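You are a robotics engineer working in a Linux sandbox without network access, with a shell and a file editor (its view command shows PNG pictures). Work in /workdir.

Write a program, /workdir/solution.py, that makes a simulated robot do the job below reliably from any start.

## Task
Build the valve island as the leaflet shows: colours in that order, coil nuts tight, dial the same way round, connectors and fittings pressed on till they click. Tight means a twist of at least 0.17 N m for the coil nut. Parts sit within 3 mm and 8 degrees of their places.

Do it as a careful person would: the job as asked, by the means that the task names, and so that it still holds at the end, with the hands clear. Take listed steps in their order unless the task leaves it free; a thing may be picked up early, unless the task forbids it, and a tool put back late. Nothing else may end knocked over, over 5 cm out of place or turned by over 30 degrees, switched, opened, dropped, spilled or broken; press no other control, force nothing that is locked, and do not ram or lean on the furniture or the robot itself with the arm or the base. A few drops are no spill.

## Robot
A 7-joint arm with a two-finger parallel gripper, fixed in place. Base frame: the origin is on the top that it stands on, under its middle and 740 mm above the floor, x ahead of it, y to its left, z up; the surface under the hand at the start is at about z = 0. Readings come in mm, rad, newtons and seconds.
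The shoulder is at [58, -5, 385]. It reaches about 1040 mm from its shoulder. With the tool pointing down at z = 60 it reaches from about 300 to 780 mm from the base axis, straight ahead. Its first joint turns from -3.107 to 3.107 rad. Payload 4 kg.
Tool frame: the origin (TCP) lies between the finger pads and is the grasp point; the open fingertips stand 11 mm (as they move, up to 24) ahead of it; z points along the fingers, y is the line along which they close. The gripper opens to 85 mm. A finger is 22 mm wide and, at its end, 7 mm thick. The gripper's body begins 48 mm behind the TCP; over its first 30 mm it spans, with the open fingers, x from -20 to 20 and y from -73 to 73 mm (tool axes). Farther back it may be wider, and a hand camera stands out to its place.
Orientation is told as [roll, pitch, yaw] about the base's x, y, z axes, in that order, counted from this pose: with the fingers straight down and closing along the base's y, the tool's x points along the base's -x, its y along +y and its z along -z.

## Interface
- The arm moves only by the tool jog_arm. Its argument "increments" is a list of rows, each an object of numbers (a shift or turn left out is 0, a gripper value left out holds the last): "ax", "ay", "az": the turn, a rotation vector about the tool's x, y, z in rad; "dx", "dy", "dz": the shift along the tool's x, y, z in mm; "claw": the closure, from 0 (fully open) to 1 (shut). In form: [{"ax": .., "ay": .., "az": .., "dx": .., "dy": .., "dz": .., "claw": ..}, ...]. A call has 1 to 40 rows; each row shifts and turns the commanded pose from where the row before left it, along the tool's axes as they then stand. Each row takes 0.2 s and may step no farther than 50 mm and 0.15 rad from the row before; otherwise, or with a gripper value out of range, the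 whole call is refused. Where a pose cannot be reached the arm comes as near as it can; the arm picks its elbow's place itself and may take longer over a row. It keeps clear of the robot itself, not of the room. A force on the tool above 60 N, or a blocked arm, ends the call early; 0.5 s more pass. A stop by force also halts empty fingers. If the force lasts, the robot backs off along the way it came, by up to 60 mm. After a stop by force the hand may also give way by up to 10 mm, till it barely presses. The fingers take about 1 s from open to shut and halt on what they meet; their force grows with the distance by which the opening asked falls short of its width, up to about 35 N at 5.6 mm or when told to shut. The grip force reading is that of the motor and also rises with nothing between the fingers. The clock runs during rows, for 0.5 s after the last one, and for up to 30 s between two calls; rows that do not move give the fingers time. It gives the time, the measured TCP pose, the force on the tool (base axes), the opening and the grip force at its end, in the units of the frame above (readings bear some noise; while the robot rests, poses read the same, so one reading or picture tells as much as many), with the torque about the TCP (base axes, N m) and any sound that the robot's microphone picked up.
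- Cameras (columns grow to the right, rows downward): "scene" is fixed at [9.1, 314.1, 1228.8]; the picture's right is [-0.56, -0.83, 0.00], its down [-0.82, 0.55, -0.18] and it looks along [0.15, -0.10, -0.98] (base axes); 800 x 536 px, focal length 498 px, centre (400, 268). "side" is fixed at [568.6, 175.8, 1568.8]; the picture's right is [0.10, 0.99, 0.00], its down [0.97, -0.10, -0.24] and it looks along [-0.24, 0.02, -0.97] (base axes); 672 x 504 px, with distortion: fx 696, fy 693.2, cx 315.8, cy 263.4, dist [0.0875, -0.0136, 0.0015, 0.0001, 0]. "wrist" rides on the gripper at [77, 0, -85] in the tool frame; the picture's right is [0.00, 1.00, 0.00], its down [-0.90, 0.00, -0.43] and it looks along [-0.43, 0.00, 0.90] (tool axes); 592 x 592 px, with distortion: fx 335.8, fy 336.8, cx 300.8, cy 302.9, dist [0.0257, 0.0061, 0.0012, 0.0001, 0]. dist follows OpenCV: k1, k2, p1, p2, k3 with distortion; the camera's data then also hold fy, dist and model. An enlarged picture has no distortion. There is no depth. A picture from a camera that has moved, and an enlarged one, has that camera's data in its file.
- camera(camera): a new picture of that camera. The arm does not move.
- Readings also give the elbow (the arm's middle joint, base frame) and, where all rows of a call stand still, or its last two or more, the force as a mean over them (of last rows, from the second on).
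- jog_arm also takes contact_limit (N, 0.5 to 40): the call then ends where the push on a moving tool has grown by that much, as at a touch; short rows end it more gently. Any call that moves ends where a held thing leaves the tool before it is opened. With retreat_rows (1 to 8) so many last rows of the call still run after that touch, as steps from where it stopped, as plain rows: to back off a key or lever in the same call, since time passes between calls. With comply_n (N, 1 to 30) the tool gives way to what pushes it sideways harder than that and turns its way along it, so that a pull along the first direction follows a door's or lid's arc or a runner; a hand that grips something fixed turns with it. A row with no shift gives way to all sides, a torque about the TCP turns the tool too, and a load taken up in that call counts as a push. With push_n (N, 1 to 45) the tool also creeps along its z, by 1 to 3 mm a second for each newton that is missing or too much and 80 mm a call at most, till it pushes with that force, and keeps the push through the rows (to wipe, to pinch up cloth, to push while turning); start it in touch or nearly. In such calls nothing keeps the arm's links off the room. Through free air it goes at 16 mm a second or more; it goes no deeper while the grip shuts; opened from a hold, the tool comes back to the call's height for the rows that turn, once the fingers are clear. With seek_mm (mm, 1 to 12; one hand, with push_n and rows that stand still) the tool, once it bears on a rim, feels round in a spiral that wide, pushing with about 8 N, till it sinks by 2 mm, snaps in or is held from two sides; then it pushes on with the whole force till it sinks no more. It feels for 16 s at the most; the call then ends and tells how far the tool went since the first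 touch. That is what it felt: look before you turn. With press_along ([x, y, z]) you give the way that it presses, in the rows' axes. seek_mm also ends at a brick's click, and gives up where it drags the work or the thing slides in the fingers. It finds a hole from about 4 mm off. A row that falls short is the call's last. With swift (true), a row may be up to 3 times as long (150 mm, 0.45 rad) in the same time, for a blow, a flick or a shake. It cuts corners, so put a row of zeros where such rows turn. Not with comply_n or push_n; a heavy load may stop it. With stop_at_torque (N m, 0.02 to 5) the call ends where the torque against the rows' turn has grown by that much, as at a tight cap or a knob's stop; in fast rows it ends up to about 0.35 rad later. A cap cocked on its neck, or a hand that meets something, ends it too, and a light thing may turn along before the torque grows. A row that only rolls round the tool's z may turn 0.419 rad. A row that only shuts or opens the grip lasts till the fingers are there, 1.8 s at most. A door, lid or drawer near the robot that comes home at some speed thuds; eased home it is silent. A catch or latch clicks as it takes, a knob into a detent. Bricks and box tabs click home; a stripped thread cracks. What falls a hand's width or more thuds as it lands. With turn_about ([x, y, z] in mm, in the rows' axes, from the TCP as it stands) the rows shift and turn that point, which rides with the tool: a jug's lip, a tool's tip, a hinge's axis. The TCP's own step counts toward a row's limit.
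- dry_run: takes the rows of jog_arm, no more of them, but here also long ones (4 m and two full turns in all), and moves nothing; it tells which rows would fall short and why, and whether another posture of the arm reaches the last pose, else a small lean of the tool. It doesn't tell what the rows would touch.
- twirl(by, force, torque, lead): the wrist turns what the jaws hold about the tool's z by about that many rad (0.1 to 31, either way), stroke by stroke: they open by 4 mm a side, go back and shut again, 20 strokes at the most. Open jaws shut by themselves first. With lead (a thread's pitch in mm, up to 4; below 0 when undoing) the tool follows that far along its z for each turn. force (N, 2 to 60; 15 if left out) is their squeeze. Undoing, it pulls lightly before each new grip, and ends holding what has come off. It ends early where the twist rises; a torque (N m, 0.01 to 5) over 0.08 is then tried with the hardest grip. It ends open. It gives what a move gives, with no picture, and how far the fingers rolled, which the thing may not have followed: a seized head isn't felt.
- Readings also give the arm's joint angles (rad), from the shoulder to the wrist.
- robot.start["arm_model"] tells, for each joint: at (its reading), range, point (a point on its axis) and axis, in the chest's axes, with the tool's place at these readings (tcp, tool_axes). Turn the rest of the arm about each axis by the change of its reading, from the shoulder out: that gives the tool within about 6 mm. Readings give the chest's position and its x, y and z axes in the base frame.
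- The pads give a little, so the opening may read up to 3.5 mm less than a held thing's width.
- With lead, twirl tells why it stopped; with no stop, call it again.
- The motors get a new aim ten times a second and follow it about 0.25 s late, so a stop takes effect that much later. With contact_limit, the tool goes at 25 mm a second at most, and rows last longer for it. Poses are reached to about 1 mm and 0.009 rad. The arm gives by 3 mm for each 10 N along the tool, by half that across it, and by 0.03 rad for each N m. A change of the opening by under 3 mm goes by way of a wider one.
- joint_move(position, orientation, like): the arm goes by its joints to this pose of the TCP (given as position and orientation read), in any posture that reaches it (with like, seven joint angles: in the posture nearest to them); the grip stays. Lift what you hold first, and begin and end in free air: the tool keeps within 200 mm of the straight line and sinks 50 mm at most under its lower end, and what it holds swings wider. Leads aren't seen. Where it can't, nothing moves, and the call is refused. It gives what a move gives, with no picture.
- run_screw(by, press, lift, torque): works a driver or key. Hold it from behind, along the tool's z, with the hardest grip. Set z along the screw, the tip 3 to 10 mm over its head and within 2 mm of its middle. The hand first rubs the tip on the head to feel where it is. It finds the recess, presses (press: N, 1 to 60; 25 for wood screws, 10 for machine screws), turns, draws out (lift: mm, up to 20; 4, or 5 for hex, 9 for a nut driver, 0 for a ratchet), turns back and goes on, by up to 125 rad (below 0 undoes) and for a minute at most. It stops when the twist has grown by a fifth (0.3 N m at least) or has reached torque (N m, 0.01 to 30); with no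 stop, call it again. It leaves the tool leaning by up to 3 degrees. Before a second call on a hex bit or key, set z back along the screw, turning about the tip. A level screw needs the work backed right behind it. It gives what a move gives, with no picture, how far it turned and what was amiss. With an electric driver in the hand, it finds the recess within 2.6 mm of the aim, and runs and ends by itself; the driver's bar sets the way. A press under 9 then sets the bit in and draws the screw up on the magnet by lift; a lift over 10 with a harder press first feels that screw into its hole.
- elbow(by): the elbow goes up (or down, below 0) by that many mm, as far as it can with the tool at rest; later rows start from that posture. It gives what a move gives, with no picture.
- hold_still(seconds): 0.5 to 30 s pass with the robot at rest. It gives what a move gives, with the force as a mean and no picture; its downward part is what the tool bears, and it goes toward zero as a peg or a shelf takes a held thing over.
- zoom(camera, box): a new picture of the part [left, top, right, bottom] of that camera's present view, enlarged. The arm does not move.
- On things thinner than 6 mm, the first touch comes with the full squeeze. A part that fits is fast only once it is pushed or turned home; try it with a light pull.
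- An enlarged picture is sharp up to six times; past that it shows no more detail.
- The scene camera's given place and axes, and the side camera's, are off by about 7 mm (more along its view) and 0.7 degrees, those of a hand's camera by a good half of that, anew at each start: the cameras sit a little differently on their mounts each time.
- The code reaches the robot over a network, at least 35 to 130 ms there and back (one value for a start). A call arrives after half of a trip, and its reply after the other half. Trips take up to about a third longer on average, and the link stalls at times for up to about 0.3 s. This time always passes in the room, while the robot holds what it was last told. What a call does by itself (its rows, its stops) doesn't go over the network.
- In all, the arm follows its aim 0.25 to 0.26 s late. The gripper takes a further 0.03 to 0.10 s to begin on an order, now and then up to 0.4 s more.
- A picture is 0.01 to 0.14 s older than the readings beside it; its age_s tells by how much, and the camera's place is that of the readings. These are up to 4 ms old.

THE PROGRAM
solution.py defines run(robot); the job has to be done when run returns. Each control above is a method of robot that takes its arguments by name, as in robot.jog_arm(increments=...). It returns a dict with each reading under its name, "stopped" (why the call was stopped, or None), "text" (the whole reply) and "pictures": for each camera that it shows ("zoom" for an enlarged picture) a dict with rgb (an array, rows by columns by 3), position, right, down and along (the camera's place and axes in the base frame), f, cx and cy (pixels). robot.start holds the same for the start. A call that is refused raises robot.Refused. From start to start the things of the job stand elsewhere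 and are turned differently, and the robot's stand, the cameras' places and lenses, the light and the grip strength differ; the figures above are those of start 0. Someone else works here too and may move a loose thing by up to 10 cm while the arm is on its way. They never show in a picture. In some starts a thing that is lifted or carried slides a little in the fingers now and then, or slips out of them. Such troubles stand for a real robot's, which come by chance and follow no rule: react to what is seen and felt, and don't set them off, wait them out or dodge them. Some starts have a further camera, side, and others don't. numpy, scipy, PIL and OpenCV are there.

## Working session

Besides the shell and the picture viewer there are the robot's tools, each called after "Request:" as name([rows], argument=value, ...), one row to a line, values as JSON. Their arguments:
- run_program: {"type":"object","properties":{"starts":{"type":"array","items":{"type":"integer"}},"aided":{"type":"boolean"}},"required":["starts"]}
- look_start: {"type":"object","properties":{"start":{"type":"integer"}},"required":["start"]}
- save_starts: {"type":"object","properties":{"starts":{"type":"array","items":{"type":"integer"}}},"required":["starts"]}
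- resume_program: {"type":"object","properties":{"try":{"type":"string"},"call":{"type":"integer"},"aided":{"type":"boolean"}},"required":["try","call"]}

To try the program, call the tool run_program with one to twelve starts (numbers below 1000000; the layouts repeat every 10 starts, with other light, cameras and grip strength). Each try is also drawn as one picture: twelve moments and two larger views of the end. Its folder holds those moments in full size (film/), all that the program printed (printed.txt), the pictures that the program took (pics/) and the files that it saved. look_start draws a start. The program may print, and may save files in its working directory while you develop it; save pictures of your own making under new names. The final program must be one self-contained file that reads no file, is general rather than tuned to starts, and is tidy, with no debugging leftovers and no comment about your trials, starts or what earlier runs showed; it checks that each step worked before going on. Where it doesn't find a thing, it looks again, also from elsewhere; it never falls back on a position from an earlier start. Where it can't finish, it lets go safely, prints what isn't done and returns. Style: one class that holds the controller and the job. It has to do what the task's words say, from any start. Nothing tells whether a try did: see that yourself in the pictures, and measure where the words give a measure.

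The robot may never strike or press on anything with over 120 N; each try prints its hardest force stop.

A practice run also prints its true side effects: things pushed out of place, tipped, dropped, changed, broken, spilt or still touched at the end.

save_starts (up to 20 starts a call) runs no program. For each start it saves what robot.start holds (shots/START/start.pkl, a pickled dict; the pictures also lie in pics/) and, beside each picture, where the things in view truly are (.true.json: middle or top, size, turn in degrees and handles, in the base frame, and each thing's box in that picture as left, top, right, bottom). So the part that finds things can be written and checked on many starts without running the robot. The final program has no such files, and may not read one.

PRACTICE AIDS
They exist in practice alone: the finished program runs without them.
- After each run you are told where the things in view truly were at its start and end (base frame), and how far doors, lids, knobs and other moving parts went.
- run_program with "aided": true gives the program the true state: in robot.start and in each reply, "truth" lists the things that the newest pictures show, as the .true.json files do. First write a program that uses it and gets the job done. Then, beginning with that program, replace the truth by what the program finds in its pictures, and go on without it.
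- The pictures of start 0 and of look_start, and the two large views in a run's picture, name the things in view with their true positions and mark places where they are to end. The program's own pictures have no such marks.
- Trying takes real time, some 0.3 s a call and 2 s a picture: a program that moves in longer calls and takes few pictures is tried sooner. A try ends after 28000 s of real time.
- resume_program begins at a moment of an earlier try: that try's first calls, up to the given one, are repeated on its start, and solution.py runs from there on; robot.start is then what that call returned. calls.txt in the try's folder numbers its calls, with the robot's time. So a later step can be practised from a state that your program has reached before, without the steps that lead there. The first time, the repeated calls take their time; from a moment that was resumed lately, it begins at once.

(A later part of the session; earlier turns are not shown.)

```bash
cd /workdir; cat dev/p2.py
```

```text
# ---------------------------------------------------------------- pictures

def lens_of(picture):
    return np.array([[picture["f"], 0, picture["cx"]], [0, picture.get("fy", picture["f"]), picture["cy"]], [0, 0, 1]])


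def view_of(picture, tool, mount):
    """A picture without distortion, with the camera's place."""
    rgb, lens, pose = np.ascontiguousarray(picture["rgb"]), lens_of(picture), tool @ mount
    if "dist" in picture:
        distortion = np.array(picture["dist"], float)
        lens = cv2.getOptimalNewCameraMatrix(lens, distortion, rgb.shape[1::-1], 0)[0]
        rgb = cv2.undistort(rgb, lens_of(picture), distortion, None, lens)
    tone = np.log(cv2.GaussianBlur(rgb.astype(np.float32), (0, 0), 0.8) + 6)
    return Rec(tone=tone, size=np.array(rgb.shape[1::-1]), focal=np.diag(lens)[:2], centre=lens[:2, 2],
               tool=tool, pose=pose, back=inv(pose), eye=pose[:3, 3])


def project(view, points):
    local = carry(view.back, points)
    return local[..., :2] / np.maximum(local[..., 2:], 1) * view.focal + view.centre


def sight(view, pixels, plane):
    """Where the rays through pixels meet the xy plane of a pose, in that pose's axes."""
    camera = inv(plane) @ view.pose
    across = (np.asarray(pixels, float) - view.centre) / view.focal
    rays = across @ camera[:3, :2].T + camera[:3, 2]
    return camera[:3, 3] + rays * camera[2, 3] / np.maximum(-rays[..., 2:], 1e-3)


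def framed(view, pixels, border=4):
    return ((pixels >= border) & (pixels < view.size - border)).all(-1)


def sample(image, pixels):
    """An image's values at a grid of pixels."""
    pixels = pixels.astype(np.float32)
    return cv2.remap(image, pixels[..., 0], pixels[..., 1], cv2.INTER_LINEAR, borderMode=cv2.BORDER_REPLICATE)


def hue(tone):
    """Warmth, greenness and lightness. Shade alters only the last."""
    red, green, blue = np.moveaxis(tone, -1, 0)
    return np.stack([red - blue, green - (red + blue) / 2, (red + green + blue) / 3], -1)


def hidden(solids, points, eye):
    covered = np.zeros(len(points), bool)
    rays = points - eye
    for solid in solids:
        middle = solid.frame[:3, 3] - eye
        along = np.clip(rays @ middle / (rays ** 2).sum(1), 0, 1)
        near = norm(rays * along[:, None] - middle, axis=1) < norm(solid.half)
        covered[near] |= hides(solid, points[near], eye)
    return covered


def grown(solid, by):
    return Rec(**{**vars(solid), "half": solid.half + by, "radii": getattr(solid, "radii", 0) + by})


def open_table(view, screens):
    """The pixels whose rays reach the table's level near the robot without meeting a screen."""
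    grid = np.stack(np.meshgrid(*[np.arange(1.5, size, 4) for size in view.size]), -1)
    points = sight(view, grid.reshape(-1, 2), shift(z=1)) + [0, 0, 1]
    free = (norm(points - SHOULDER, axis=1) < 1050) & (points[:, 0] > -150)
    free &= norm(points[:, :2] - view.eye[:2], axis=1) < 1.3 * view.eye[2]
    free &= ~hidden([grown(solid, 4) for solid in screens], points, view.eye)
    free = free.reshape(grid.shape[:2]).astype(np.uint8)
    return cv2.resize(free, tuple(view.size), interpolation=cv2.INTER_NEAREST).astype(bool)


def patches(mask, least):
    """Each connected patch of a mask as an array of pixels."""
    count, labels, stats, _ = cv2.connectedComponentsWithStats(mask.astype(np.uint8))
    for label in range(1, count):
        left, top, width, height, area = stats[label]
        if area >= least:
            yield np.argwhere(labels[top:top + height, left:left + width] == label)[:, ::-1] + [left, top]


def black_dots(view, plane):
    """Middles, in pixels, of the whole black dots of a port's size on a plane."""
    light = view.tone.mean(-1)
    size = int(14 * view.focal[0] / (view.eye[2] - plane[2, 3])) | 1
    depth = cv2.morphologyEx(np.exp(light), cv2.MORPH_CLOSE, np.ones((size, size), np.uint8)) / np.exp(light)
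    found = []
    for pixels in patches(depth > 1.7, 12):
        spots = sight(view, pixels, plane)[:, :2]
        radii = 2 * np.sqrt(np.maximum(np.linalg.eigvalsh(np.cov(spots.T)), 0))
        slack = 0.15 + 0.7 * view.eye[2] / view.focal[0]
        if framed(view, pixels).all() and np.ptp(radii) < slack and abs(radii.mean() - 4) < 0.3 + slack:
            found.append(project(view, carry(plane, np.r_[spots.mean(0), 0])))
    return np.reshape(found, (-1, 2))


def align(model, seen):
    """The flat pose that best carries model points onto seen ones."""
    a, b = [p[:, 0] + 1j * p[:, 1] for p in (model, seen)]
    spin = np.exp(1j * np.angle(np.vdot(a - a.mean(), b - b.mean())))
    origin = b.mean() - spin * a.mean()
    return flat(origin.real, origin.imag, np.angle(spin))


def find_manifold(view):
    """The island's frame, from the pattern of brass nipples and black ports, or None."""
    colour = hue(view.tone)
    colour -= np.median(colour, (0, 1))
    brass = [sight(view, p.mean(0), shift(z=SHOULDER_TOP))
             for p in patches((colour[..., 0] > 0.6) & (colour[..., 1] > 0.08), 60)]
    dots = sight(view, black_dots(view, shift(z=DECK)), shift(z=DECK))
    best, most = None, 7
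    for nipple, dot, own_nipple, own_dot in product(brass, dots, NIPPLES[2:], PORTS[:6]):
        if abs(norm(nipple - dot) - norm((own_nipple - own_dot)[:2])) > 6:
            continue
        pose = align(np.array([own_nipple, own_dot]), np.array([nipple, dot]))
        pairs = [(own, seen) for group, found in ((NIPPLES, brass), (PORTS, dots))
                 for own, seen in product(group, found) if norm((carry(pose, own) - seen)[:2]) < 6]
        if len(pairs) > most:
            best, most = align(*np.swapaxes(pairs, 0, 1)), len(pairs)
    return best


# Warmth, greenness and lightness beside the table's, share of warm pixels, and area in mm^2.
LOOKS = {
    ("body", "red"): (1.49, -0.65, -0.8, 0.8, 2700), ("body", "green"): (-0.18, 0.72, -0.75, 0, 2600),
    ("body", "blue"): (-1.04, 0.06, -0.45, 0, 2600), ("body", "yellow"): (1.42, 0.36, -0.15, 0.8, 2700),
    ("coil", None): (0.21, -0.03, -0.88, 0, 1950), ("nut", None): (1.14, 0.26, -0.4, 0.7, 660),
    ("connector", None): (0.17, -0.02, -0.05, 0.06, 600), ("silencer", None): (0.52, 0, -0.72, 0.4, 520),
    ("cap", None): (0.98, -0.4, -0.5, 0.7, 720), ("gauge", None): (0.24, -0.01, 0.33, 0, 1220),
}


def beside_table(view, free):
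    """A view's colours less the table's, and the pixels that stand out from it."""
    colour = hue(view.tone)
    colour -= np.median(colour[free], 0)
    differs = (colour[..., 0] > 0.09) | (colour[..., 0] < -0.25) | (colour[..., 1] > 0.15)
    differs = cv2.morphologyEx(differs.astype(np.uint8), cv2.MORPH_OPEN, np.ones((2, 2), np.uint8))
    return colour, cv2.morphologyEx(differs, cv2.MORPH_CLOSE, np.ones((3, 3), np.uint8)).astype(bool)


def find_things(view, colour, differs, free):
    """The things that stand out from the table, each with the part it most resembles."""
    inside = cv2.erode(free.astype(np.uint8), np.ones((3, 3), np.uint8), borderValue=0)
    found = []
    for pixels in patches(differs & free, 30):
        columns, rows = pixels.T
        outline = sight(view, cv2.convexHull(pixels)[:, 0], shift(z=14))[:, :2].astype(np.float32)
        (x, y), size, degrees = cv2.minAreaRect(outline)
        area, whole = cv2.contourArea(outline), inside[rows, columns].all()
        if area < 200 or min(size) < 10 or max(size) > 130:
            continue
        shades = colour[rows, columns]
        look = np.r_[np.median(shades, 0), np.mean(shades[:, 0] > 0.6)]
        unlike = {name: np.hypot(norm((look - own[:4]) / [0.25, 0.13, 0.35, 0.2]),
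                                 np.log(area / own[4]) / (0.3 if whole or area > own[4] else 0.9))
                  for name, own in LOOKS.items()}
        name = min(unlike, key=unlike.get)
        if whole or unlike[name] < 2:
            spot = np.array([x, y, 14])
            hull = box((-size[0] / 2, size[0] / 2), (-size[1] / 2, size[1] / 2), (0, 34), flat(x, y, np.radians(degrees)))
            blur = norm(spot - view.eye) ** 3 / view.eye[2] ** 2 * (1 if whole else 3)
            found.append(Rec(name=name, unlike=unlike, spot=spot, solids=[hull], blur=blur, pose=None))
    return found


def thing_at(name, pose):
    """An entry for the list of loose things, for a known part at a pose."""
    part = PARTS[name[0]]
    return Rec(name=name, unlike={other: 9 * (other != name) for other in LOOKS}, blur=np.inf, pose=pose,
               spot=np.r_[carry(pose, part.middle)[:2], 14], solids=[moved(solid, pose) for solid in part.solids])


def shown_edges(part, pose, view, screens):
    """Points and tangents on those edges of a part that a view can show, in the part's frame."""
    eye = carry(inv(pose), view.eye)
    pieces = [edge for solid in part.solids for edge in edges_of(solid, eye)] + part.marks
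    points, tangents = map(np.vstack, zip(*pieces))
    placed = carry(pose, points)
    shown = framed(view, project(view, placed)) & ~hidden(part.solids, points, eye) & ~hidden(screens, placed, view.eye)
    return points[shown], tangents[shown]


def match_edges(view, points, tangents, reach):
    """For each edge point: how far to its side the picture's edge lies, how strong that is, and which way it faces."""
    rays = points - view.eye
    sideways = np.cross(rays, tangents)
    square = norm(sideways, axis=1) / norm(rays, axis=1)
    sideways /= np.maximum(norm(sideways, axis=1, keepdims=True), 1e-9)
    pitch = max(0.15, 0.7 * norm(rays, axis=1).mean() / view.focal[0])
    steps = pitch * np.arange(-int(reach / pitch) - 3, int(reach / pitch) + 4)
    grid = points[:, None] + steps[:, None] * sideways[:, None]
    profile = sum(sample(view.tone, project(view, grid + slide * tangents[:, None])) for slide in (-0.5, 0, 0.5)) / 3
    change = norm(profile[:, 2:] - profile[:, :-2], axis=-1)
    before, at, after = change[:, :-2], change[:, 1:-1], change[:, 2:]
    strength = np.where((at >= before) & (at > after), at ** 2 / (at ** 2 + 0.07 ** 2), 0)
    best = np.arange(len(points)), (strength * at ** 0.25 * np.exp(-(steps[2:-2] / reach) ** 2)).argmax(1)
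    fine = 0.5 * (before - after)[best] / np.minimum((before - 2 * at + after)[best], -1e-6)
    return steps[2:-2][best[1]] + pitch * np.clip(fine, -1, 1), strength[best] * (square > 0.25), sideways


def fit_edges(part, pose, view, pivot, spread, screens, reaches=(4, 3, 2, 1.2, 0.8)):
    """Moves a part about a pivot, within a spread, onto its edges in a view. Gives its pose and the share that match."""
    spread, total, share = np.array(spread, float), np.zeros(6), 0.0
    for reach in reaches:
        points, tangents = shown_edges(part, pose, view, screens)
        if len(points) < 12:
            return pose, 0.0
        points = carry(pose, points)
        miss, weight, sideways = match_edges(view, points, tangents @ pose[:3, :3].T, reach)
        sideways = sideways @ pivot[:3, :3]
        slope, step = np.c_[sideways, np.cross(carry(inv(pivot), points), sideways)] * spread, np.zeros(6)
        for _ in range(6):
            trust = weight / (1 + ((miss - slope @ step) / (0.3 * reach)) ** 2)
            step = np.linalg.solve(slope.T * trust @ slope + np.eye(6), slope.T @ (trust * miss) - total)
        total += step
        pose = pivot @ nudge(step * spread) @ inv(pivot) @ pose
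        share = np.mean(weight * np.exp(-((miss - slope @ step) / 0.5) ** 2))
    return pose, share


def locate(part, spot, view, screens):
    """The pose of a part that stands near a spot on the table, and the share of its edges that match."""
    def refined(pose, reaches):
        return fit_edges(part, pose, view, shift(*carry(pose, part.middle)), (5, 5, 0, 0, 0, 0.3 * (len(part.alike) == 1)), screens, reaches)

    ways = ANY_WAY if len(part.alike) == 1 else (0,)
    tries = [refined(flat(*spot[:2], way) @ shift(-part.middle[0]), (6, 4, 2)) for way in ways]
    tries.sort(key=lambda found: -found[1])
    return max((refined(pose, (3, 2, 1.2, 0.8)) for pose, _ in tries[:6]), key=lambda found: found[1])


def lattice(xs, ys):
    """A grid of points in the xy plane, with a row for each y."""
    return np.stack(np.meshgrid(xs, ys, [0.0]), -1)[:, :, 0]


def find_leaflet(view, island, screens):
    """The leaflet's frame, from the pale band that its foot makes on the table behind the island, or None."""
    colour = hue(view.tone)
    table = sample(colour, project(view, carry(island, lattice(np.arange(50, 110, 4), np.arange(-400, 100, 4)))))
    colour -= np.median(table, (0, 1))
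    paper = np.where((colour[..., 0] > 0.12) & (colour[..., 2] > 0), 1, -1) * open_table(view, screens)
    foot = -np.ones((241, 21), np.float32)
    foot[14:-14, 10:] = 1
    grid, best, most = lattice(np.arange(-140, 141, 2), np.arange(-440, 441, 2)), None, 0.6 * foot.size
    for yaw in np.arange(-0.5, 0.5, 0.01):
        place = island @ flat(200, -140, yaw)
        pixels = project(view, carry(place, grid))
        scores = cv2.matchTemplate(sample(paper.astype(np.float32), pixels) * framed(view, pixels), foot, cv2.TM_CCORR)
        row, column = np.unravel_index(scores.argmax(), scores.shape)
        if scores.max() > most:
            best, most = place @ shift(*grid[row + 120, column + 10]), scores.max()
    if best is not None:
        return fit_edges(LEAFLET, best, view, best, (8, 8, 0, 0, 0, 0.03), screens, (12, 8, 5, 3))[0]
    return None


def print_round(view, page, point, reach):
    """The colours of a square of the page's lowest panels, beside the paper's, at five pixels a millimetre."""
    steps = np.arange(-reach, reach + 0.1, 0.2)
    square, blank = point + lattice(steps, steps), lattice(point[0] + np.arange(-15, 15), (14, 17, 78, 81))
    ink, paper = [hue(sample(view.tone, project(view, carry(page, grid)))) for grid in (square, blank)]
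    return ink - np.median(paper, (0, 1))


INKS = {"red": (0.6, -0.34), "green": (-0.17, 0.36), "blue": (-0.66, -0.06), "yellow": (0.74, 0.17)}


def read_colours(view, page):
    """The colours of the valve bodies in the drawing of the finished island, from station 1 on, or None."""
    seen = np.array([np.median(print_round(view, page, point, 2), (0, 1))[:2] for point in DRAWN_BODIES])
    misses = {order: norm(seen - [INKS[name] for name in order], axis=1) for order in permutations(INKS)}
    order = min(misses, key=lambda order: misses[order].sum())
    return order if misses[order].max() < 0.3 else None


def read_dial(light):
    """How a drawn dial is turned, from its label lying toward the bottom of the page, or None."""
    bright = light > np.percentile(light, (30, 90)).mean()
    (x, y), radius = cv2.minEnclosingCircle(max(patches(bright, 1), key=len).astype(np.float32))
    rows, columns = np.indices(light.shape)
    spokes = columns - x + 1j * (rows - y)
    ring = np.abs(np.abs(spokes) / radius - 0.63) < 0.1
    dark = np.maximum(np.median(light[ring]) - light[ring], 0) ** 3
    label = 1j * np.sum(dark * spokes[ring] / np.abs(spokes[ring])) / (dark.sum() + 1e-9)
    if abs(radius - 24.5) > 3 or abs(label) < 0.85:
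        return None
    quarter = np.round(np.angle(label) / (pi / 2)) * pi / 2
    return quarter if abs(np.angle(label) - quarter) < 0.2 else np.angle(label)


def read_fittings(view, page):
    """The kind and turn of the fitting on each nipple in the drawing from above, or None."""
    middles = np.array([np.median(print_round(view, page, point, 2), (0, 1)) for point in DRAWN_NIPPLES])
    cap, gauge = middles[:, 1].argmin(), middles[:, 2].argmax()
    dial = read_dial(print_round(view, page, DRAWN_NIPPLES[gauge], 8)[..., 2])
    if cap == gauge or middles[cap, 1] > -0.25 or dial is None:
        return None
    fittings = [("silencer", 0.0)] * len(NIPPLES)
    fittings[cap], fittings[gauge] = ("cap", 0.0), ("gauge", dial)
    return fittings
```

```bash
cd /workdir; cat dev/p3.py
```

```text
# ---------------------------------------------------------------- the controller and the job

HOVER = 60.0                            # how far from a part the hand stops for a look
APPROACH = 18.0                         # how far over a stud, plug or nipple a part is brought
PICK_PLAY, LEAVE_PLAY = 13.0, 8.0       # how much wider than the part the fingers open
GOOD_MATCH = 0.5                        # the share of a part's edges that a picture has to show
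TIGHT, PITCH = 0.23, 1.25               # the twist for a coil nut in N m, and its thread
HARDEST_PRESS = 21.0                    # N
UNSEEN = box((-200, 900), (-900, 900), (0, 280))
# Side, distance and turn of the hand from which the manifold's ports are sighted.
SIGHTINGS = [((-0.4, 0.2, 1), 230, 2.4), ((0.1, -0.6, 1), 200, 1.6), ((0, -0.2, 1), 290, 0.8), ((0.5, 0, 1), 200, 0),
             ((0, 0, 1), 190, 0), ((0.2, 0.3, 1), 290, -0.8), ((0.1, 0.6, 1), 200, -1.6), ((-0.1, 0, 1), 250, -2.2)]
# Places within easy reach where a part might be set down.
HANDY_SPOTS = np.array([SHOULDER * (1, 1, 0) + radius * np.array([np.cos(bearing), np.sin(bearing), 0])
                        for radius in (400, 440, 360, 480, 520) for bearing in np.arange(-13, 13) * 0.1])


class ValveIslandBuilder:
    """Every step raises RuntimeError, with the reason, if it did not work."""

    def __init__(self, robot):
        self.robot, self.reading = robot, robot.start
        self.lens = robot.start["pictures"]["wrist"]
        self.mount = inv(self.pose) @ frame(*[self.lens[key] for key in ("right", "down", "along", "position")])
        self.arm = arm_of(robot.start)
        self.aim = self.pose            # the pose that the arm was last told to take
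        self.island = None
        self.fixtures = STAND + [UNSEEN]    # what stays where it is, the parts already mounted included
        self.things = []                # what lies loose
        self.on_table = np.zeros(len(HANDY_SPOTS), bool)
        self.load = None                # the held part, its width and its pose in the tool frame

    # ------------------------------------------------------------ moving

    @property
    def pose(self):
        pose = shift(*self.reading["position"])
        pose[:3, :3] = Rotation.from_euler("xyz", self.reading["orientation"]).as_matrix()
        return pose @ DOWN

    @property
    def gap(self):
        return self.reading["finger_gap"]

    def obstacles(self, without=None):
        return self.fixtures + [solid for thing in self.things if thing is not without for solid in thing.solids]

    def check_load(self):
        """Notes where a part has left the fingers, so that it is looked for there."""
        if self.load is not None and (self.gap < 0.4 * self.load.width or "left the" in (self.reading["stopped"] or "")):
            load, self.load = self.load, None
            self.things.append(thing_at(load.name, flat(*self.pose[:2, 3], 0)))
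            raise RuntimeError("it slipped out of the fingers")

    def glide(self, goal, step=20, **options):
        """Goes straight to a tool pose near by. False if the arm stopped on the way."""
        poses = straight(self.aim, goal, step)
        steps = [inv(a) @ b for a, b in zip([self.aim] + poses, poses)]
        rows = [dict(zip(("dx", "dy", "dz", "ax", "ay", "az"), map(float, [*step[:3, 3], *rotvec(step)]))) for step in steps]
        for first in range(0, len(rows), 40):
            self.reading = self.robot.jog_arm(increments=rows[first:first + 40], **options)
            self.aim = self.pose if self.reading["stopped"] else poses[min(first + 40, len(poses)) - 1]
            self.check_load()
            if self.reading["stopped"]:
                return False
        return True

    def rest(self):
        self.reading = self.robot.hold_still(seconds=0.5)
        self.check_load()

    def open_to(self, gap):
        if abs(gap - self.gap) > 1.5:
            self.reading = self.robot.jog_arm(increments=[{"claw": float(np.clip(1 - gap / FULLY_OPEN, 0, 1))}])

    def room_at(self, pose, solids, gap=None):
        """How far the hand and its load would be from the table and from solids."""
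        points = hand_points(round(gap or self.gap), False)
        if self.load is not None:
            points = np.vstack([points, carry(self.load.held, self.load.part.points)])
        points = carry(pose, points)
        return min(clearance(points, solids), points[:, 2].min())

    def raised(self, joints, height):
        """A posture like the given one with the tool lifted to a height, as a list of one or none."""
        pose = tool_at(self.arm, joints)[0]
        outward = pose[:2, 3] - HAND_LENGTH * pose[:2, 2] - SHOULDER[:2]
        for out in (0, 12, 30, -30, 60, 100) if pose[2, 3] < height - 15 else ():
            lifted = posture_for(self.arm, shift(*outward / norm(outward) * out, height - pose[2, 3]) @ pose, joints)
            if lifted is not None:
                return [lifted]
        return []

    def ways_to(self, goal):
        """The postures of each free way to a tool pose, the lowest way first."""
        solids, first, last = self.obstacles(), np.array(self.reading["joint angles"]), posture_for(self.arm, goal)
        ends = [(pose, self.room_at(pose, solids) - 3) for pose in (self.pose, goal)]
        mast_margin = 18 if clear_of_mast(first, self.pose, 20) else -LINK_RADIUS

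        def free(start, end, margin):
            for joints in np.linspace(start, end, int(np.abs(end - start).max() / 0.06) + 3)[1:]:
                pose = tool_at(self.arm, joints)[0]
                needed = min(margin, *[room + 0.15 * apart(pose, at)[0] for at, room in ends])
                if not clear_of_mast(joints, pose, mast_margin) or self.room_at(pose, solids) < needed:
                    return False
            return True

        heights = (0, 90, 130, 170, 210, 260, 320, 380) if last is not None else ()
        for margin, detour, height in product((24, 9), (False, True), heights):
            stops = [first, *self.raised(first, height), *self.raised(last, height), last]
            if detour:
                bearing = np.clip((first[0] + last[0]) / 2, -1.2, 0.7)
                middle = self.raised(upright_posture(over_table(bearing, 360, 60)), max(height, 90))
                stops = [first, *self.raised(first, height), *middle, *self.raised(last, height), last]
            if all(free(start, end, margin) for start, end in zip(stops, stops[1:])):
                yield [joints for start, end in zip(stops, stops[1:])
                       for joints in np.linspace(start, end, int(np.abs(end - start)[:4].max() / 1.1) + 2)[1:]]

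    def travel(self, goal):
        """Goes to a tool pose through free air, with the elbow up."""
        for refusals in range(4):
            way = next(islice(self.ways_to(goal), 2 * refusals, None), None)
            if way is None:
                break
            try:
                for joints in way:
                    self.swing_to(goal if joints is way[-1] else tool_at(self.arm, joints)[0], joints)
                return
            except self.robot.Refused:
                continue
        raise RuntimeError("there is no free way for the arm")

    def swing_to(self, pose, joints):
        angles = Rotation.from_matrix((pose @ DOWN)[:3, :3]).as_euler("xyz")
        self.reading = self.robot.joint_move(position=pose[:3, 3].tolist(), orientation=angles.tolist(), like=joints.tolist())
        stopped = self.reading["stopped"] or np.greater(apart(self.pose, pose), (6, 0.05)).any()
        self.aim = self.pose if stopped else pose
        self.check_load()
        if stopped:
            raise RuntimeError("the arm was stopped on its way")

    # ------------------------------------------------------------ seeing

    def picture(self):
        return view_of(self.robot.camera(camera="wrist")["pictures"]["wrist"], self.pose, self.mount)

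    def close_up(self, point, radius):
        """An enlarged view of what lies within a radius of a point."""
        local = carry(inv(self.pose @ self.mount), point)
        middle = cv2.projectPoints(local, np.zeros(3), np.zeros(3), lens_of(self.lens),
                                   np.array(self.lens.get("dist", np.zeros(5)), float))[0].ravel()
        size = np.array(self.lens["rgb"].shape[1::-1])
        half = np.clip(radius * self.lens["f"] * norm(local) / local[2] ** 2, size.min() / 12, size.min() / 2)
        middle = np.clip(middle, half, size - half)
        reply = self.robot.zoom(camera="wrist", box=[int(edge) for edge in np.r_[middle - half, middle + half]])
        return view_of(reply["pictures"]["zoom"], self.pose, self.mount)

    def view_on(self, part, pose):
        """A close view of a part, once the arm is at rest."""
        self.rest()
        return self.close_up(carry(pose, part.middle), part.radius + 9)

    def screens(self):
        """All that may hide a loose thing from the camera."""
        hand = [moved(solid, self.pose) for solid in fingers(self.gap) + HAND_BODY[:1]]
        return hand + [solid for solid in self.fixtures if solid is not UNSEEN]

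    def look_at(self, target, span, side=(0, 0, 1), twist=0.0):
        """Brings the camera to a distance from a target, as nearly on the given side of it as the room allows."""
        solids, options = self.obstacles(), []
        side = np.divide(side, norm(side))
        facing = shift(*target) @ turn(z=np.arctan2(side[1], side[0])) @ turn(y=np.arccos(side[2]))
        slants = [(0, 0)] + [(slant, bearing) for slant in (0.15, 0.3, 0.5, 0.7) for bearing in np.arange(8) * pi / 4]
        for (slant, bearing), roll, aside, farther in product(slants, np.arange(16) * pi / 8, (0, 0.3), (1, 1.4)):
            eye = facing @ turn(slant * np.cos(bearing), slant * np.sin(bearing)) @ shift(z=span * farther)
            pose = eye @ turn(z=roll) @ DOWN @ turn(x=-aside) @ inv(self.mount)
            joints = upright_posture(pose) if pose[2, 2] < -0.6 else None
            if joints is not None and joints[1] > 0.15 and 0.5 < joints[3] < 2.45 and abs(joints[6]) < 2.7:
                options.append((slant + 0.15 * aside + 0.6 * (farther - 1) + 0.05 * abs(joints[6] - twist), pose, eye[:3, 3]))
        blinds = STAND + [solid for solid in self.fixtures if solid.half[0] > 200 and solid is not UNSEEN]
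        blinds = [solid for solid in blinds if distance(solid, target) > 0]
        for _, pose, eye in sorted(options, key=lambda option: option[0])[:400]:
            if (not hidden(blinds, np.array([target]), eye).any() and self.room_at(pose, solids, FULLY_OPEN) > 20
                    and next(self.ways_to(pose), None) is not None):
                self.travel(pose)
                self.open_to(FULLY_OPEN)
                return self.rest()
        raise RuntimeError("there is no place to look from")

    def scan(self):
        """Takes a picture and brings the list of loose things up to date."""
        view = self.picture()
        free = open_table(view, self.screens())
        if free.mean() < 0.02:
            return
        colour, differs = beside_table(view, free)
        bare = cv2.erode((free & ~differs).astype(np.uint8), np.ones((7, 7), np.uint8), borderValue=0)
        self.on_table |= sample(bare, project(view, HANDY_SPOTS[None]))[0] > 0
        self.things = [thing for thing in self.things if not sample(bare, project(view, thing.spot[None, None]))[0, 0]]
        for thing in self.things:
            thing.blur *= 1.03
        for new in find_things(view, colour, differs, free):
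            rivals = [old for old in self.things if norm(old.spot - new.spot) < 22 or distance(new.solids[0], old.spot) < 0]
            if all(new.blur < old.blur for old in rivals):
                self.forget(*rivals)
                self.things.append(new)

    def forget(self, *things):
        self.things = [known for known in self.things if not any(known is thing for thing in things)]

    # ------------------------------------------------------------ planning a hold

    def room_along(self, start, end, gap, solids):
        """The room round the hand on a straight way, or None if the arm cannot go it."""
        poses = [start] + straight(start, end, 12)
        if any(upright_posture(pose) is None for pose in poses):
            return None
        points, room = hand_points(round(min(gap, FULLY_OPEN))), 8
        for pose in poses:
            room = clearance(carry(pose, points), solids, room)
            if room < 1.5:
                return None
        postures = [posture_for(self.arm, pose) for pose in (start, end, poses[len(poses) // 2])]
        return None if any(joints is None for joints in postures) else room

    def best_way_round(self, pose, ways, hold, width, solids, rise=None):
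        """Cost and tool pose of the best way to take a part at a pose with a hold, or to lower it there; or None."""
        options = []
        for way in ways:
            tool = shift(*pose[:3, 3]) @ turn(z=way) @ shift(*-pose[:3, 3]) @ pose @ hold
            joints = upright_posture(tool)
            if joints is not None and carry(tool, hand_points(round(width), False))[:, 2].min() > 1.5:
                strain = 0.02 * abs(joints[6]) + 0.3 * max(abs(joints[6]) - 2.5, 0) + 10 * max(joints[3] - 2.49, 0)
                options.append((strain + 0.5 * max(0.7 - joints[3], 0), tool))
        best = None
        for strain, tool in sorted(options, key=lambda option: option[0]):
            if best is not None and strain > best[0]:
                break
            above = tool @ shift(z=-HOVER) if rise is None else shift(z=rise) @ tool
            room = self.room_along(tool, above, width + (PICK_PLAY if rise is None else LEAVE_PLAY), solids)
            if room is not None and (best is None or strain + 0.04 * (8 - room) < best[0]):
                best = strain + 0.04 * (8 - room), tool
        return best

    def seating(self, part, seat, hold, solids):
        """Cost and tool pose of the best way to bring a part into its seat with a hold, or None."""
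        if tilt_of(hold @ DOWN) > part.lean:
            return None
        return self.best_way_round(seat, part.alike, hold, part.width, solids, max(part.entry + APPROACH, 50))

    def plan_hold(self, part, thing, seat, later=()):
        """The tool's pose to pick a thing up so that it can go straight into its seat, or None."""
        holds = [(abs(lean) + 0.1 * rank + 0.03 * abs(wrap(way - pi)), hold_of(part, tip, way, lean))
                 for (rank, tip), way, lean in product(enumerate(part.tips), part.grips, np.arange(-8, 9) * 0.04)]
        best, solids = (np.inf, None), self.obstacles(thing)
        for cost, hold in sorted(holds, key=lambda option: option[0]):
            if cost > best[0] or tilt_of(thing.pose) > 0.2:
                break
            put = self.seating(part, seat, hold, solids)
            take = put and self.best_way_round(thing.pose, part.alike, hold, part.width, [*solids, *later])
            if take and cost + put[0] + take[0] < best[0]:
                best = cost + put[0] + take[0], take[1]
        return best[1]

    def handy_place(self, part, posture, hold, width, solids):
        """The tool's pose to set a part down, turned as in a posture, on a free spot within easy reach; or None."""
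        points = carry(posture, part.points)
        resting = shift(*-carry(posture, part.middle)[:2], -points[:, 2].min()) @ posture
        rooms = [clearance(spot[None] + [[0, 0, 15], [0, 0, 90]], solids, 110) for spot in HANDY_SPOTS]
        spots = [(norm(spot - self.pose[:3, 3]) - 6 * room, tuple(spot))
                 for spot, room, seen in zip(HANDY_SPOTS, rooms, self.on_table) if seen and room > part.radius + 28]
        for _, spot in sorted(spots)[:8]:
            put = self.best_way_round(shift(*spot) @ resting, ANY_WAY, hold, width, solids, 50)
            if put:
                return put[1]
        return None

    def plan_move(self, part, thing):
        """A way to pick a thing up and set it down handier and more upright: tool pose, width and posture; or None."""
        solids, options = self.obstacles(thing), []
        level_axis = min(thing.pose[:3, 0], thing.pose[:3, 2], key=lambda axis: abs(axis[2]))
        all_round = tilt_of(thing.pose) < 0.2 and max(len(part.alike), len(part.grips)) > 2
        for way in ANY_WAY if all_round else ANY_WAY[::6]:
            axes = turn(z=np.arctan2(level_axis[1], level_axis[0]) + way)
            points = carry(inv(axes) @ thing.pose, part.points)
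            middle, width = (points.min(0) + points.max(0)) / 2, np.ptp(points[:, 1])
            for tip in (0, pi / 2, -pi / 2):
                posture = turn(y=tip) @ inv(axes) @ thing.pose
                if tilt_of(posture) > max(0.3, tilt_of(thing.pose) - 1):
                    continue
                posture = turn(z=yaw_of(posture)) if tilt_of(posture) < 0.3 else posture
                for lean, depth in product(np.arange(-18, 19) * 0.05, (7, 3, -1)):
                    take = axes @ shift(*middle) @ turn(y=lean) @ DOWN @ shift(z=depth - fingertip(width))
                    options.append((max(abs(lean), abs(lean + tip)) + 0.005 * width - 0.03 * depth, take, width, posture))
        for _, take, width, posture in sorted(options, key=lambda option: option[0]):
            hold = inv(thing.pose) @ take
            if self.best_way_round(thing.pose, (0,), hold, width, solids) and self.handy_place(part, posture, hold, width, solids) is not None:
                return take, width, posture
        return None
```

```bash
cd /workdir; cat dev/p4.py
```

```text
    # ------------------------------------------------------------ taking stock

    def find_island(self):
        for bearing, radius in ((0.3, 380), (-0.3, 380), (0, 420), (0.7, 400), (-0.7, 400), (1.2, 400), (-1.2, 400)):
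            self.travel(over_table(bearing, radius))
            self.open_to(FULLY_OPEN)
            self.rest()
            self.island = find_manifold(self.picture())
            if self.island is not None:
                self.fixtures = STAND + [UNSEEN] + [moved(solid, self.island) for solid in MANIFOLD]
                return
        raise RuntimeError("the manifold is not to be seen")

    def read_leaflet(self):
        """The leaflet's frame, the colours that it shows on the stations and the fittings on the nipples."""
        for along, twist in ((-150, 2.6), (-260, 2.0), (-40, -2.4), (-150, 0)):
            side = self.island[:3, :3] @ (-0.45, 0, 0.9)
            self.look_at(carry(self.island, (190, along, 30)), 430, side, twist)
            leaflet = find_leaflet(self.picture(), self.island, self.screens())
            if leaflet is not None:
                page = leaflet @ PAGE
                colours = read_colours(self.close_up(carry(page, DRAWN_BODIES.mean(0)), 62), page)
                self.look_at(carry(page, DRAWN_NIPPLES.mean(0)), 400, side, twist)
                fittings = read_fittings(self.close_up(carry(page, DRAWN_NIPPLES.mean(0)), 55), page)
                if colours and fittings:
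                    return leaflet, colours, fittings
        raise RuntimeError("the leaflet cannot be read")

    def calibrate(self):
        """Sights the manifold's ports from all round, to fix its place and the camera's on the hand. False if they disagree."""
        ports, sightings = carry(self.island, PORTS), []
        for side, span, twist in SIGHTINGS:
            self.look_at(ports.mean(0), span, self.island[:3, :3] @ side, twist)
            view = self.close_up(ports.mean(0), 95)
            for dot in black_dots(view, shift(z=DECK)):
                off = norm((ports - sight(view, dot, shift(z=DECK)))[:, :2], axis=1)
                if off.min() < 14:
                    sightings.append((view.tool, PORTS[off.argmin()], (dot - view.centre) / view.focal))

        def misses(change):
            mount, island = self.mount @ nudge(change[:6]), self.island @ flat(*change[6:])
            seen = [(carry(inv(tool @ mount) @ island, port), ray) for tool, port, ray in sightings]
            return np.concatenate([point[:2] - ray * point[2] for point, ray in seen] + [change[:6] * np.repeat((0.03, 15), 3)])

        fit = least_squares(misses, np.zeros(9), loss="soft_l1", f_scale=0.25, x_scale="jac")
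        fit = least_squares(misses, fit.x, loss="cauchy", f_scale=0.4, x_scale="jac")
        log('calibrated', len(sightings), fit.x[:3], fit.x[3:6] * 1000, six(self.island @ flat(*fit.x[6:])), np.median(np.abs(fit.fun)))
        if len({tuple(port) for _, port, _ in sightings}) < len(PORTS) or np.median(np.abs(fit.fun)) > 0.3:
            return False
        self.mount, self.island = self.mount @ nudge(fit.x[:6]), self.island @ flat(*fit.x[6:])
        return True

    def survey(self, offset=0.0):
        """Looks over the whole table, first toward the robot and then farther out."""
        inner = [over_table(bearing + offset, 380) for bearing in (1.3, 0.8, 0.25, -0.3, -0.85, -1.4)]
        outer = [over_table(bearing + offset, 470) @ turn(y=0.45) for bearing in (-1.3, -0.7, 0.1, 0.7, 1.3)]
        for pose in inner + outer:
            if self.room_at(pose, self.fixtures, FULLY_OPEN) > 20 and next(self.ways_to(pose), None) is not None:
                self.travel(pose)
                self.open_to(FULLY_OPEN)
                self.rest()
                self.scan()

    def take_stock(self):
        """Finds the manifold, the leaflet and the loose parts. Gives the job's steps: each part's name and seat."""
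        self.glide(shift(z=max(0, 350 - self.pose[2, 3])) @ self.aim, 40)
        self.find_island()
        leaflet, colours, fittings = self.read_leaflet()
        log('leaflet', six(leaflet), colours, fittings)
        around = STAND + [moved(solid, leaflet) for solid in LEAFLET_ROOM]
        self.fixtures = around + [moved(solid, self.island) for solid in MANIFOLD]
        if not (self.calibrate() or self.calibrate()):
            raise RuntimeError("the manifold's ports are not where they should be")
        self.fixtures = around + [moved(solid, self.island) for solid in MANIFOLD]
        self.survey()
        steps = [(("body", colour), shift(0, y, DECK)) for colour, y in zip(colours, STATIONS)]
        steps += [((kind, None), shift(x, y, DECK + z)) for kind, x, z in STACK for y in STATIONS]
        steps += [((kind, None), shift(*nipple) @ turn(z=yaw)) for wanted in ("silencer", "cap", "gauge")
                  for (kind, yaw), nipple in zip(fittings, NIPPLES) if kind == wanted]
        return [(name, self.island @ seat) for name, seat in steps]

    # ------------------------------------------------------------ fetching a part

    def inspect(self, name, spot, side):
        """The thing near a spot, with its pose, if a close look proves it to be the named part."""
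        self.look_at(spot, 230, side)
        self.scan()
        part, near = PARTS[name[0]], [thing for thing in self.things if norm(thing.spot - spot) < 30]
        thing = min(near, key=lambda thing: thing.unlike[name], default=None)
        if thing is None or thing.unlike[name] > 6 or thing.name[1] not in (None, name[1]):
            return None
        view = self.close_up(thing.spot, part.radius + 14)
        pose, share = locate(part, thing.spot, view, self.screens())
        log('located', name, six(pose), round(share, 2), round(thing.unlike[name], 1)); note(self, view, part, pose, 'a', share)
        if share < GOOD_MATCH:
            return None
        self.forget(thing)
        self.things.append(thing_at(name, pose))
        return self.things[-1]

    def find(self, name):
        """A loose part of that name. Each round of the search is less choosy and looks from other places."""
        for search, side in enumerate(((0, 0, 1), (0.3, 0.2, 1), (-0.1, -0.35, 1), (0, 0, 1))):
            if search:
                self.survey((0.25, -0.25, 0.1)[search - 1])
            tried = []
            while guesses := [thing for thing in self.things if thing.unlike[name] < 3 + search
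                              and all(norm(thing.spot - spot) > 12 for spot in tried)]:
                tried.append(min(guesses, key=lambda thing: max(thing.unlike[name], 1.5) + norm(thing.spot - self.pose[:3, 3]) / 1000).spot)
                thing = self.inspect(name, tried[-1], side)
                if thing is not None:
                    return thing
        raise RuntimeError("it is not to be found")

    def confirm(self, part, pose, within):
        """The pose of a loose part, if it is still about where it was seen."""
        view = self.view_on(part, pose)
        seen, share = fit_edges(part, pose, view, shift(*carry(pose, part.middle)), (5, 5, 0, 0, 0, 0.2 * (len(part.alike) == 1)), self.screens())
        log('confirm', six(inv(pose) @ seen), round(share, 2)); note(self, view, part, seen, 'b', share)
        if share < 0.4 or apart(pose, seen)[0] > within:
            raise RuntimeError("it is no longer where it was seen")
        return seen

    def pick(self, thing, take, width):
        part, hold = PARTS[thing.name[0]], inv(thing.pose) @ take
        self.open_to(width + PICK_PLAY)
        self.travel(take @ shift(z=-HOVER))
        pose = self.confirm(part, thing.pose, 6)
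        take = pose @ hold
        try:
            if not self.glide(take, 5, contact_limit=5):
                raise RuntimeError("the fingers met something on the way down")
            pose = self.confirm(part, pose, 3)
            self.open_to(0)
            if abs(self.gap - width) > 4.5:
                self.open_to(width + PICK_PLAY)
                raise RuntimeError("the fingers did not close on it")
            self.forget(thing)
            self.load = Rec(name=thing.name, part=part, width=width, held=inv(self.pose) @ pose)
        finally:
            self.glide(take @ shift(z=-HOVER), 12)

    def check_hold(self):
        """Looks at the held part and notes how it lies in the fingers now."""
        part, view = self.load.part, self.view_on(self.load.part, self.pose @ self.load.held)
        pose, pivot = self.pose @ self.load.held, self.pose @ shift(*carry(self.load.held, self.load.part.middle))
        screens = self.screens()
        best, most = fit_edges(part, pose, view, pivot, (1, 0.5, 0.05, 0.01, 0.02, 0.01), screens)
        slides = [pivot @ shift(x, 0, z) @ turn(y=tilt) @ inv(pivot) @ pose
                  for x, z, tilt in product((0, -4, 4), (0, 5, 10), (0, -0.25, 0.25))]
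        slid, share = max((fit_edges(part, start, view, pivot, (5, 1, 5, 0.02, 0.2, 0.02), screens) for start in slides), key=lambda fit: fit[1])
        log('in hand', six(inv(pose) @ best), round(most, 2), 'wide', six(inv(pose) @ slid), round(share, 2), 'gap', self.gap)
        if share > most + 0.06:
            best, most = slid, share
        note(self, view, part, best, 'c', most)
        self.load.held = inv(self.pose) @ best
        return most > 0.4

    def let_go(self):
        width, self.load = self.load.width, None
        self.open_to(width + LEAVE_PLAY)
        self.glide(shift(z=50) @ self.aim, 15)

    def set_aside(self, posture=np.eye(4)):
        """Sets the held part down on a free spot of the table."""
        part = self.load.part
        for _ in range(3):
            put = self.handy_place(part, posture, inv(self.load.held), self.load.width, self.obstacles())
            if put is None:
                raise RuntimeError("there is no room to set it down")
            before = self.load.held
            self.travel(shift(z=25) @ put)
            self.check_hold()
            if np.less(apart(before, self.load.held), (3, 0.06)).all():
                break
        self.glide(shift(z=-6) @ put, 2, contact_limit=3)
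        self.things.append(thing_at(self.load.name, self.pose @ self.load.held))
        self.let_go()

    def move_aside(self, thing):
        plan = self.plan_move(PARTS[thing.name[0]], thing)
        if plan is None:
            raise RuntimeError("the hand cannot get at it")
        take, width, posture = plan
        log('move', six(take @ DOWN), width)
        self.pick(thing, take, width)
        self.set_aside(posture)

    def fetch(self, name, seat):
        """Picks a part up so that it can go into its seat, after moving it if it lies awkwardly."""
        part = PARTS[name[0]]
        for _ in range(4):
            thing = self.find(name)
            take = self.plan_hold(part, thing, seat)
            if take is not None:
                log('take', six(take @ DOWN), 'hold', six(inv(thing.pose) @ take @ DOWN))
                return self.pick(thing, take, part.width)
            self.move_aside(thing)
        raise RuntimeError("the hand cannot get hold of it")

    def make_room(self, steps):
        """Moves away the parts that the hand could no longer pick up once the island has grown beside them."""
        finished, seats = [moved(solid, seat) for name, seat in steps for solid in PARTS[name[0]].solids], dict(steps)
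        for seen in [thing for thing in self.things if clearance(thing.spot[None] + [0, 0, 50], finished, 100) < 100]:
            try:
                thing = self.inspect(seen.name, seen.spot, (0, 0, 1))
                if thing is not None and self.plan_hold(PARTS[thing.name[0]], thing, seats[thing.name], finished) is None:
                    self.move_aside(thing)
            except RuntimeError as trouble:
                print(f"{title(seen.name)}: {trouble}")
                self.free_hand()

    # ------------------------------------------------------------ mounting a part

    def line_up(self, seat):
        """Brings the held part over its seat. Gives the tool's pose for the part seated."""
        part = self.load.part
        for looks in range(4):
            put = self.seating(part, seat, inv(self.load.held), self.obstacles())
            if put is None:
                break
            above = shift(z=part.entry + APPROACH) @ put[1]
            if np.greater(apart(self.aim, above), (4, 0.06)).any():
                self.travel(above)
            elif looks:
                return put[1]
            if not self.check_hold():
                break
        raise RuntimeError("it lies badly in the fingers")

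    def height_over(self, goal):
        return self.pose[2, 3] - goal[2, 3]

    def slide_on(self, goal):
        """Lowers a part over the stud and the pin. True if it went all the way."""
        self.glide(shift(z=-2) @ goal, 3, contact_limit=9)
        return self.height_over(goal) < 1.5

    def screw_on(self, goal):
        """Starts a nut on its thread and turns it till it is tight. False if it did not find the thread."""
        self.glide(shift(z=4) @ goal, 1, contact_limit=4)
        if self.height_over(goal) > 8.8:
            return False
        self.load = None
        for _ in range(6):
            twist = TIGHT
            self.reading = self.robot.twirl(by=20, force=15, torque=twist, lead=PITCH)
            self.aim = self.pose
            log('twirl', self.height_over(goal), self.reading['stopped'])
            if "rose to the torque" in self.reading["text"]:
                return True
        self.glide(shift(z=50) @ self.aim, 15)
        raise RuntimeError("it does not come tight")

    def press_on(self, goal):
        """Presses a connector or a fitting on. True if it clicked."""
        self.glide(shift(z=-1) @ goal, 2, contact_limit=4)
        if self.height_over(goal) > 7.5:
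            return False
        for _ in range(14):
            if "snap" in self.reading["text"] or "click" in self.reading["text"]:
                log('click', self.height_over(goal), self.reading['force'])
                self.glide(shift(z=self.height_over(goal)) @ goal, 2)
                return True
            if self.reading["force"][2] > HARDEST_PRESS:
                break
            self.glide(shift(z=-1.2) @ self.aim)
        return False

    def seated(self, name, seat):
        """Whether a close look shows a part in its seat."""
        part = PARTS[name[0]]
        view = self.view_on(part, seat)
        pose, share = fit_edges(part, seat, view, seat, (0.1, 0.1, 5, 0, 0, 0.1 * (len(part.alike) == 1)), self.screens())
        log('seated', six(inv(seat) @ pose), round(share, 2)); note(self, view, part, pose, 'd', share)
        return share > 0.4 and np.less(apart(pose, seat), (2.5, 0.1)).all()

    def install(self, name, seat):
        """Brings the held part into its seat, makes it fast and lets go of it."""
        part = PARTS[name[0]]
        fasten = {"body": self.slide_on, "coil": self.slide_on, "nut": self.screw_on}.get(name[0], self.press_on)
        for aside in ((0, 0), (0, 0), (1, 0), (-1, 0), (0, 1), (0, -1)):
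            goal = shift(*aside) @ self.line_up(seat)
            self.glide(shift(z=part.entry + 3) @ goal, 5, contact_limit=6)
            log('over', six(inv(goal) @ self.pose))
            done = fasten(goal)
            log('fastened', done, round(self.height_over(goal), 1), self.reading['force'])
            if done:
                break
            self.glide(shift(z=part.entry + APPROACH) @ goal, 4)
        else:
            raise RuntimeError("it does not go into its seat")
        self.load = None
        self.open_to(max(self.gap, part.width + LEAVE_PLAY))
        self.glide(shift(z=50) @ self.aim, 15)
        if not self.seated(name, seat):
            raise RuntimeError("it is not seen in its seat")
        self.fixtures += [moved(solid, seat) for solid in part.solids]

    def mount_part(self, name, seat):
        """Fetches and installs a part, and begins anew if that goes wrong."""
        for tries_left in reversed(range(5)):
            try:
                self.fetch(name, seat)
                return self.install(name, seat)
            except RuntimeError as trouble:
                print(f"{title(name)}: {trouble}")
                if not tries_left:
                    raise
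            self.free_hand()

    def free_hand(self):
        """Sets down what the hand holds, unless it leaves the fingers before."""
        try:
            if self.load is not None:
                self.set_aside()
        except RuntimeError:
            if self.load is not None:
                raise

    def build(self):
        steps = None
        try:
            steps = self.take_stock()
            self.make_room(steps)
            while steps:
                log('=====', steps[0][0], self.reading['time'], round(time.time() - T0))
                self.mount_part(*steps[0])
                steps.pop(0)
            print("The valve island is built.")
        except (RuntimeError, self.robot.Refused) as trouble:
            left = "all parts" if steps is None else ", ".join(title(name) for name, _ in steps)
            print(f"Stopped: {trouble}. Not mounted: {left}.")
        try:
            self.free_hand()
            self.travel(over_table(-0.6, 400))
        except (RuntimeError, self.robot.Refused) as trouble:
            print(f"The hand stays where it is: {trouble}.")
```

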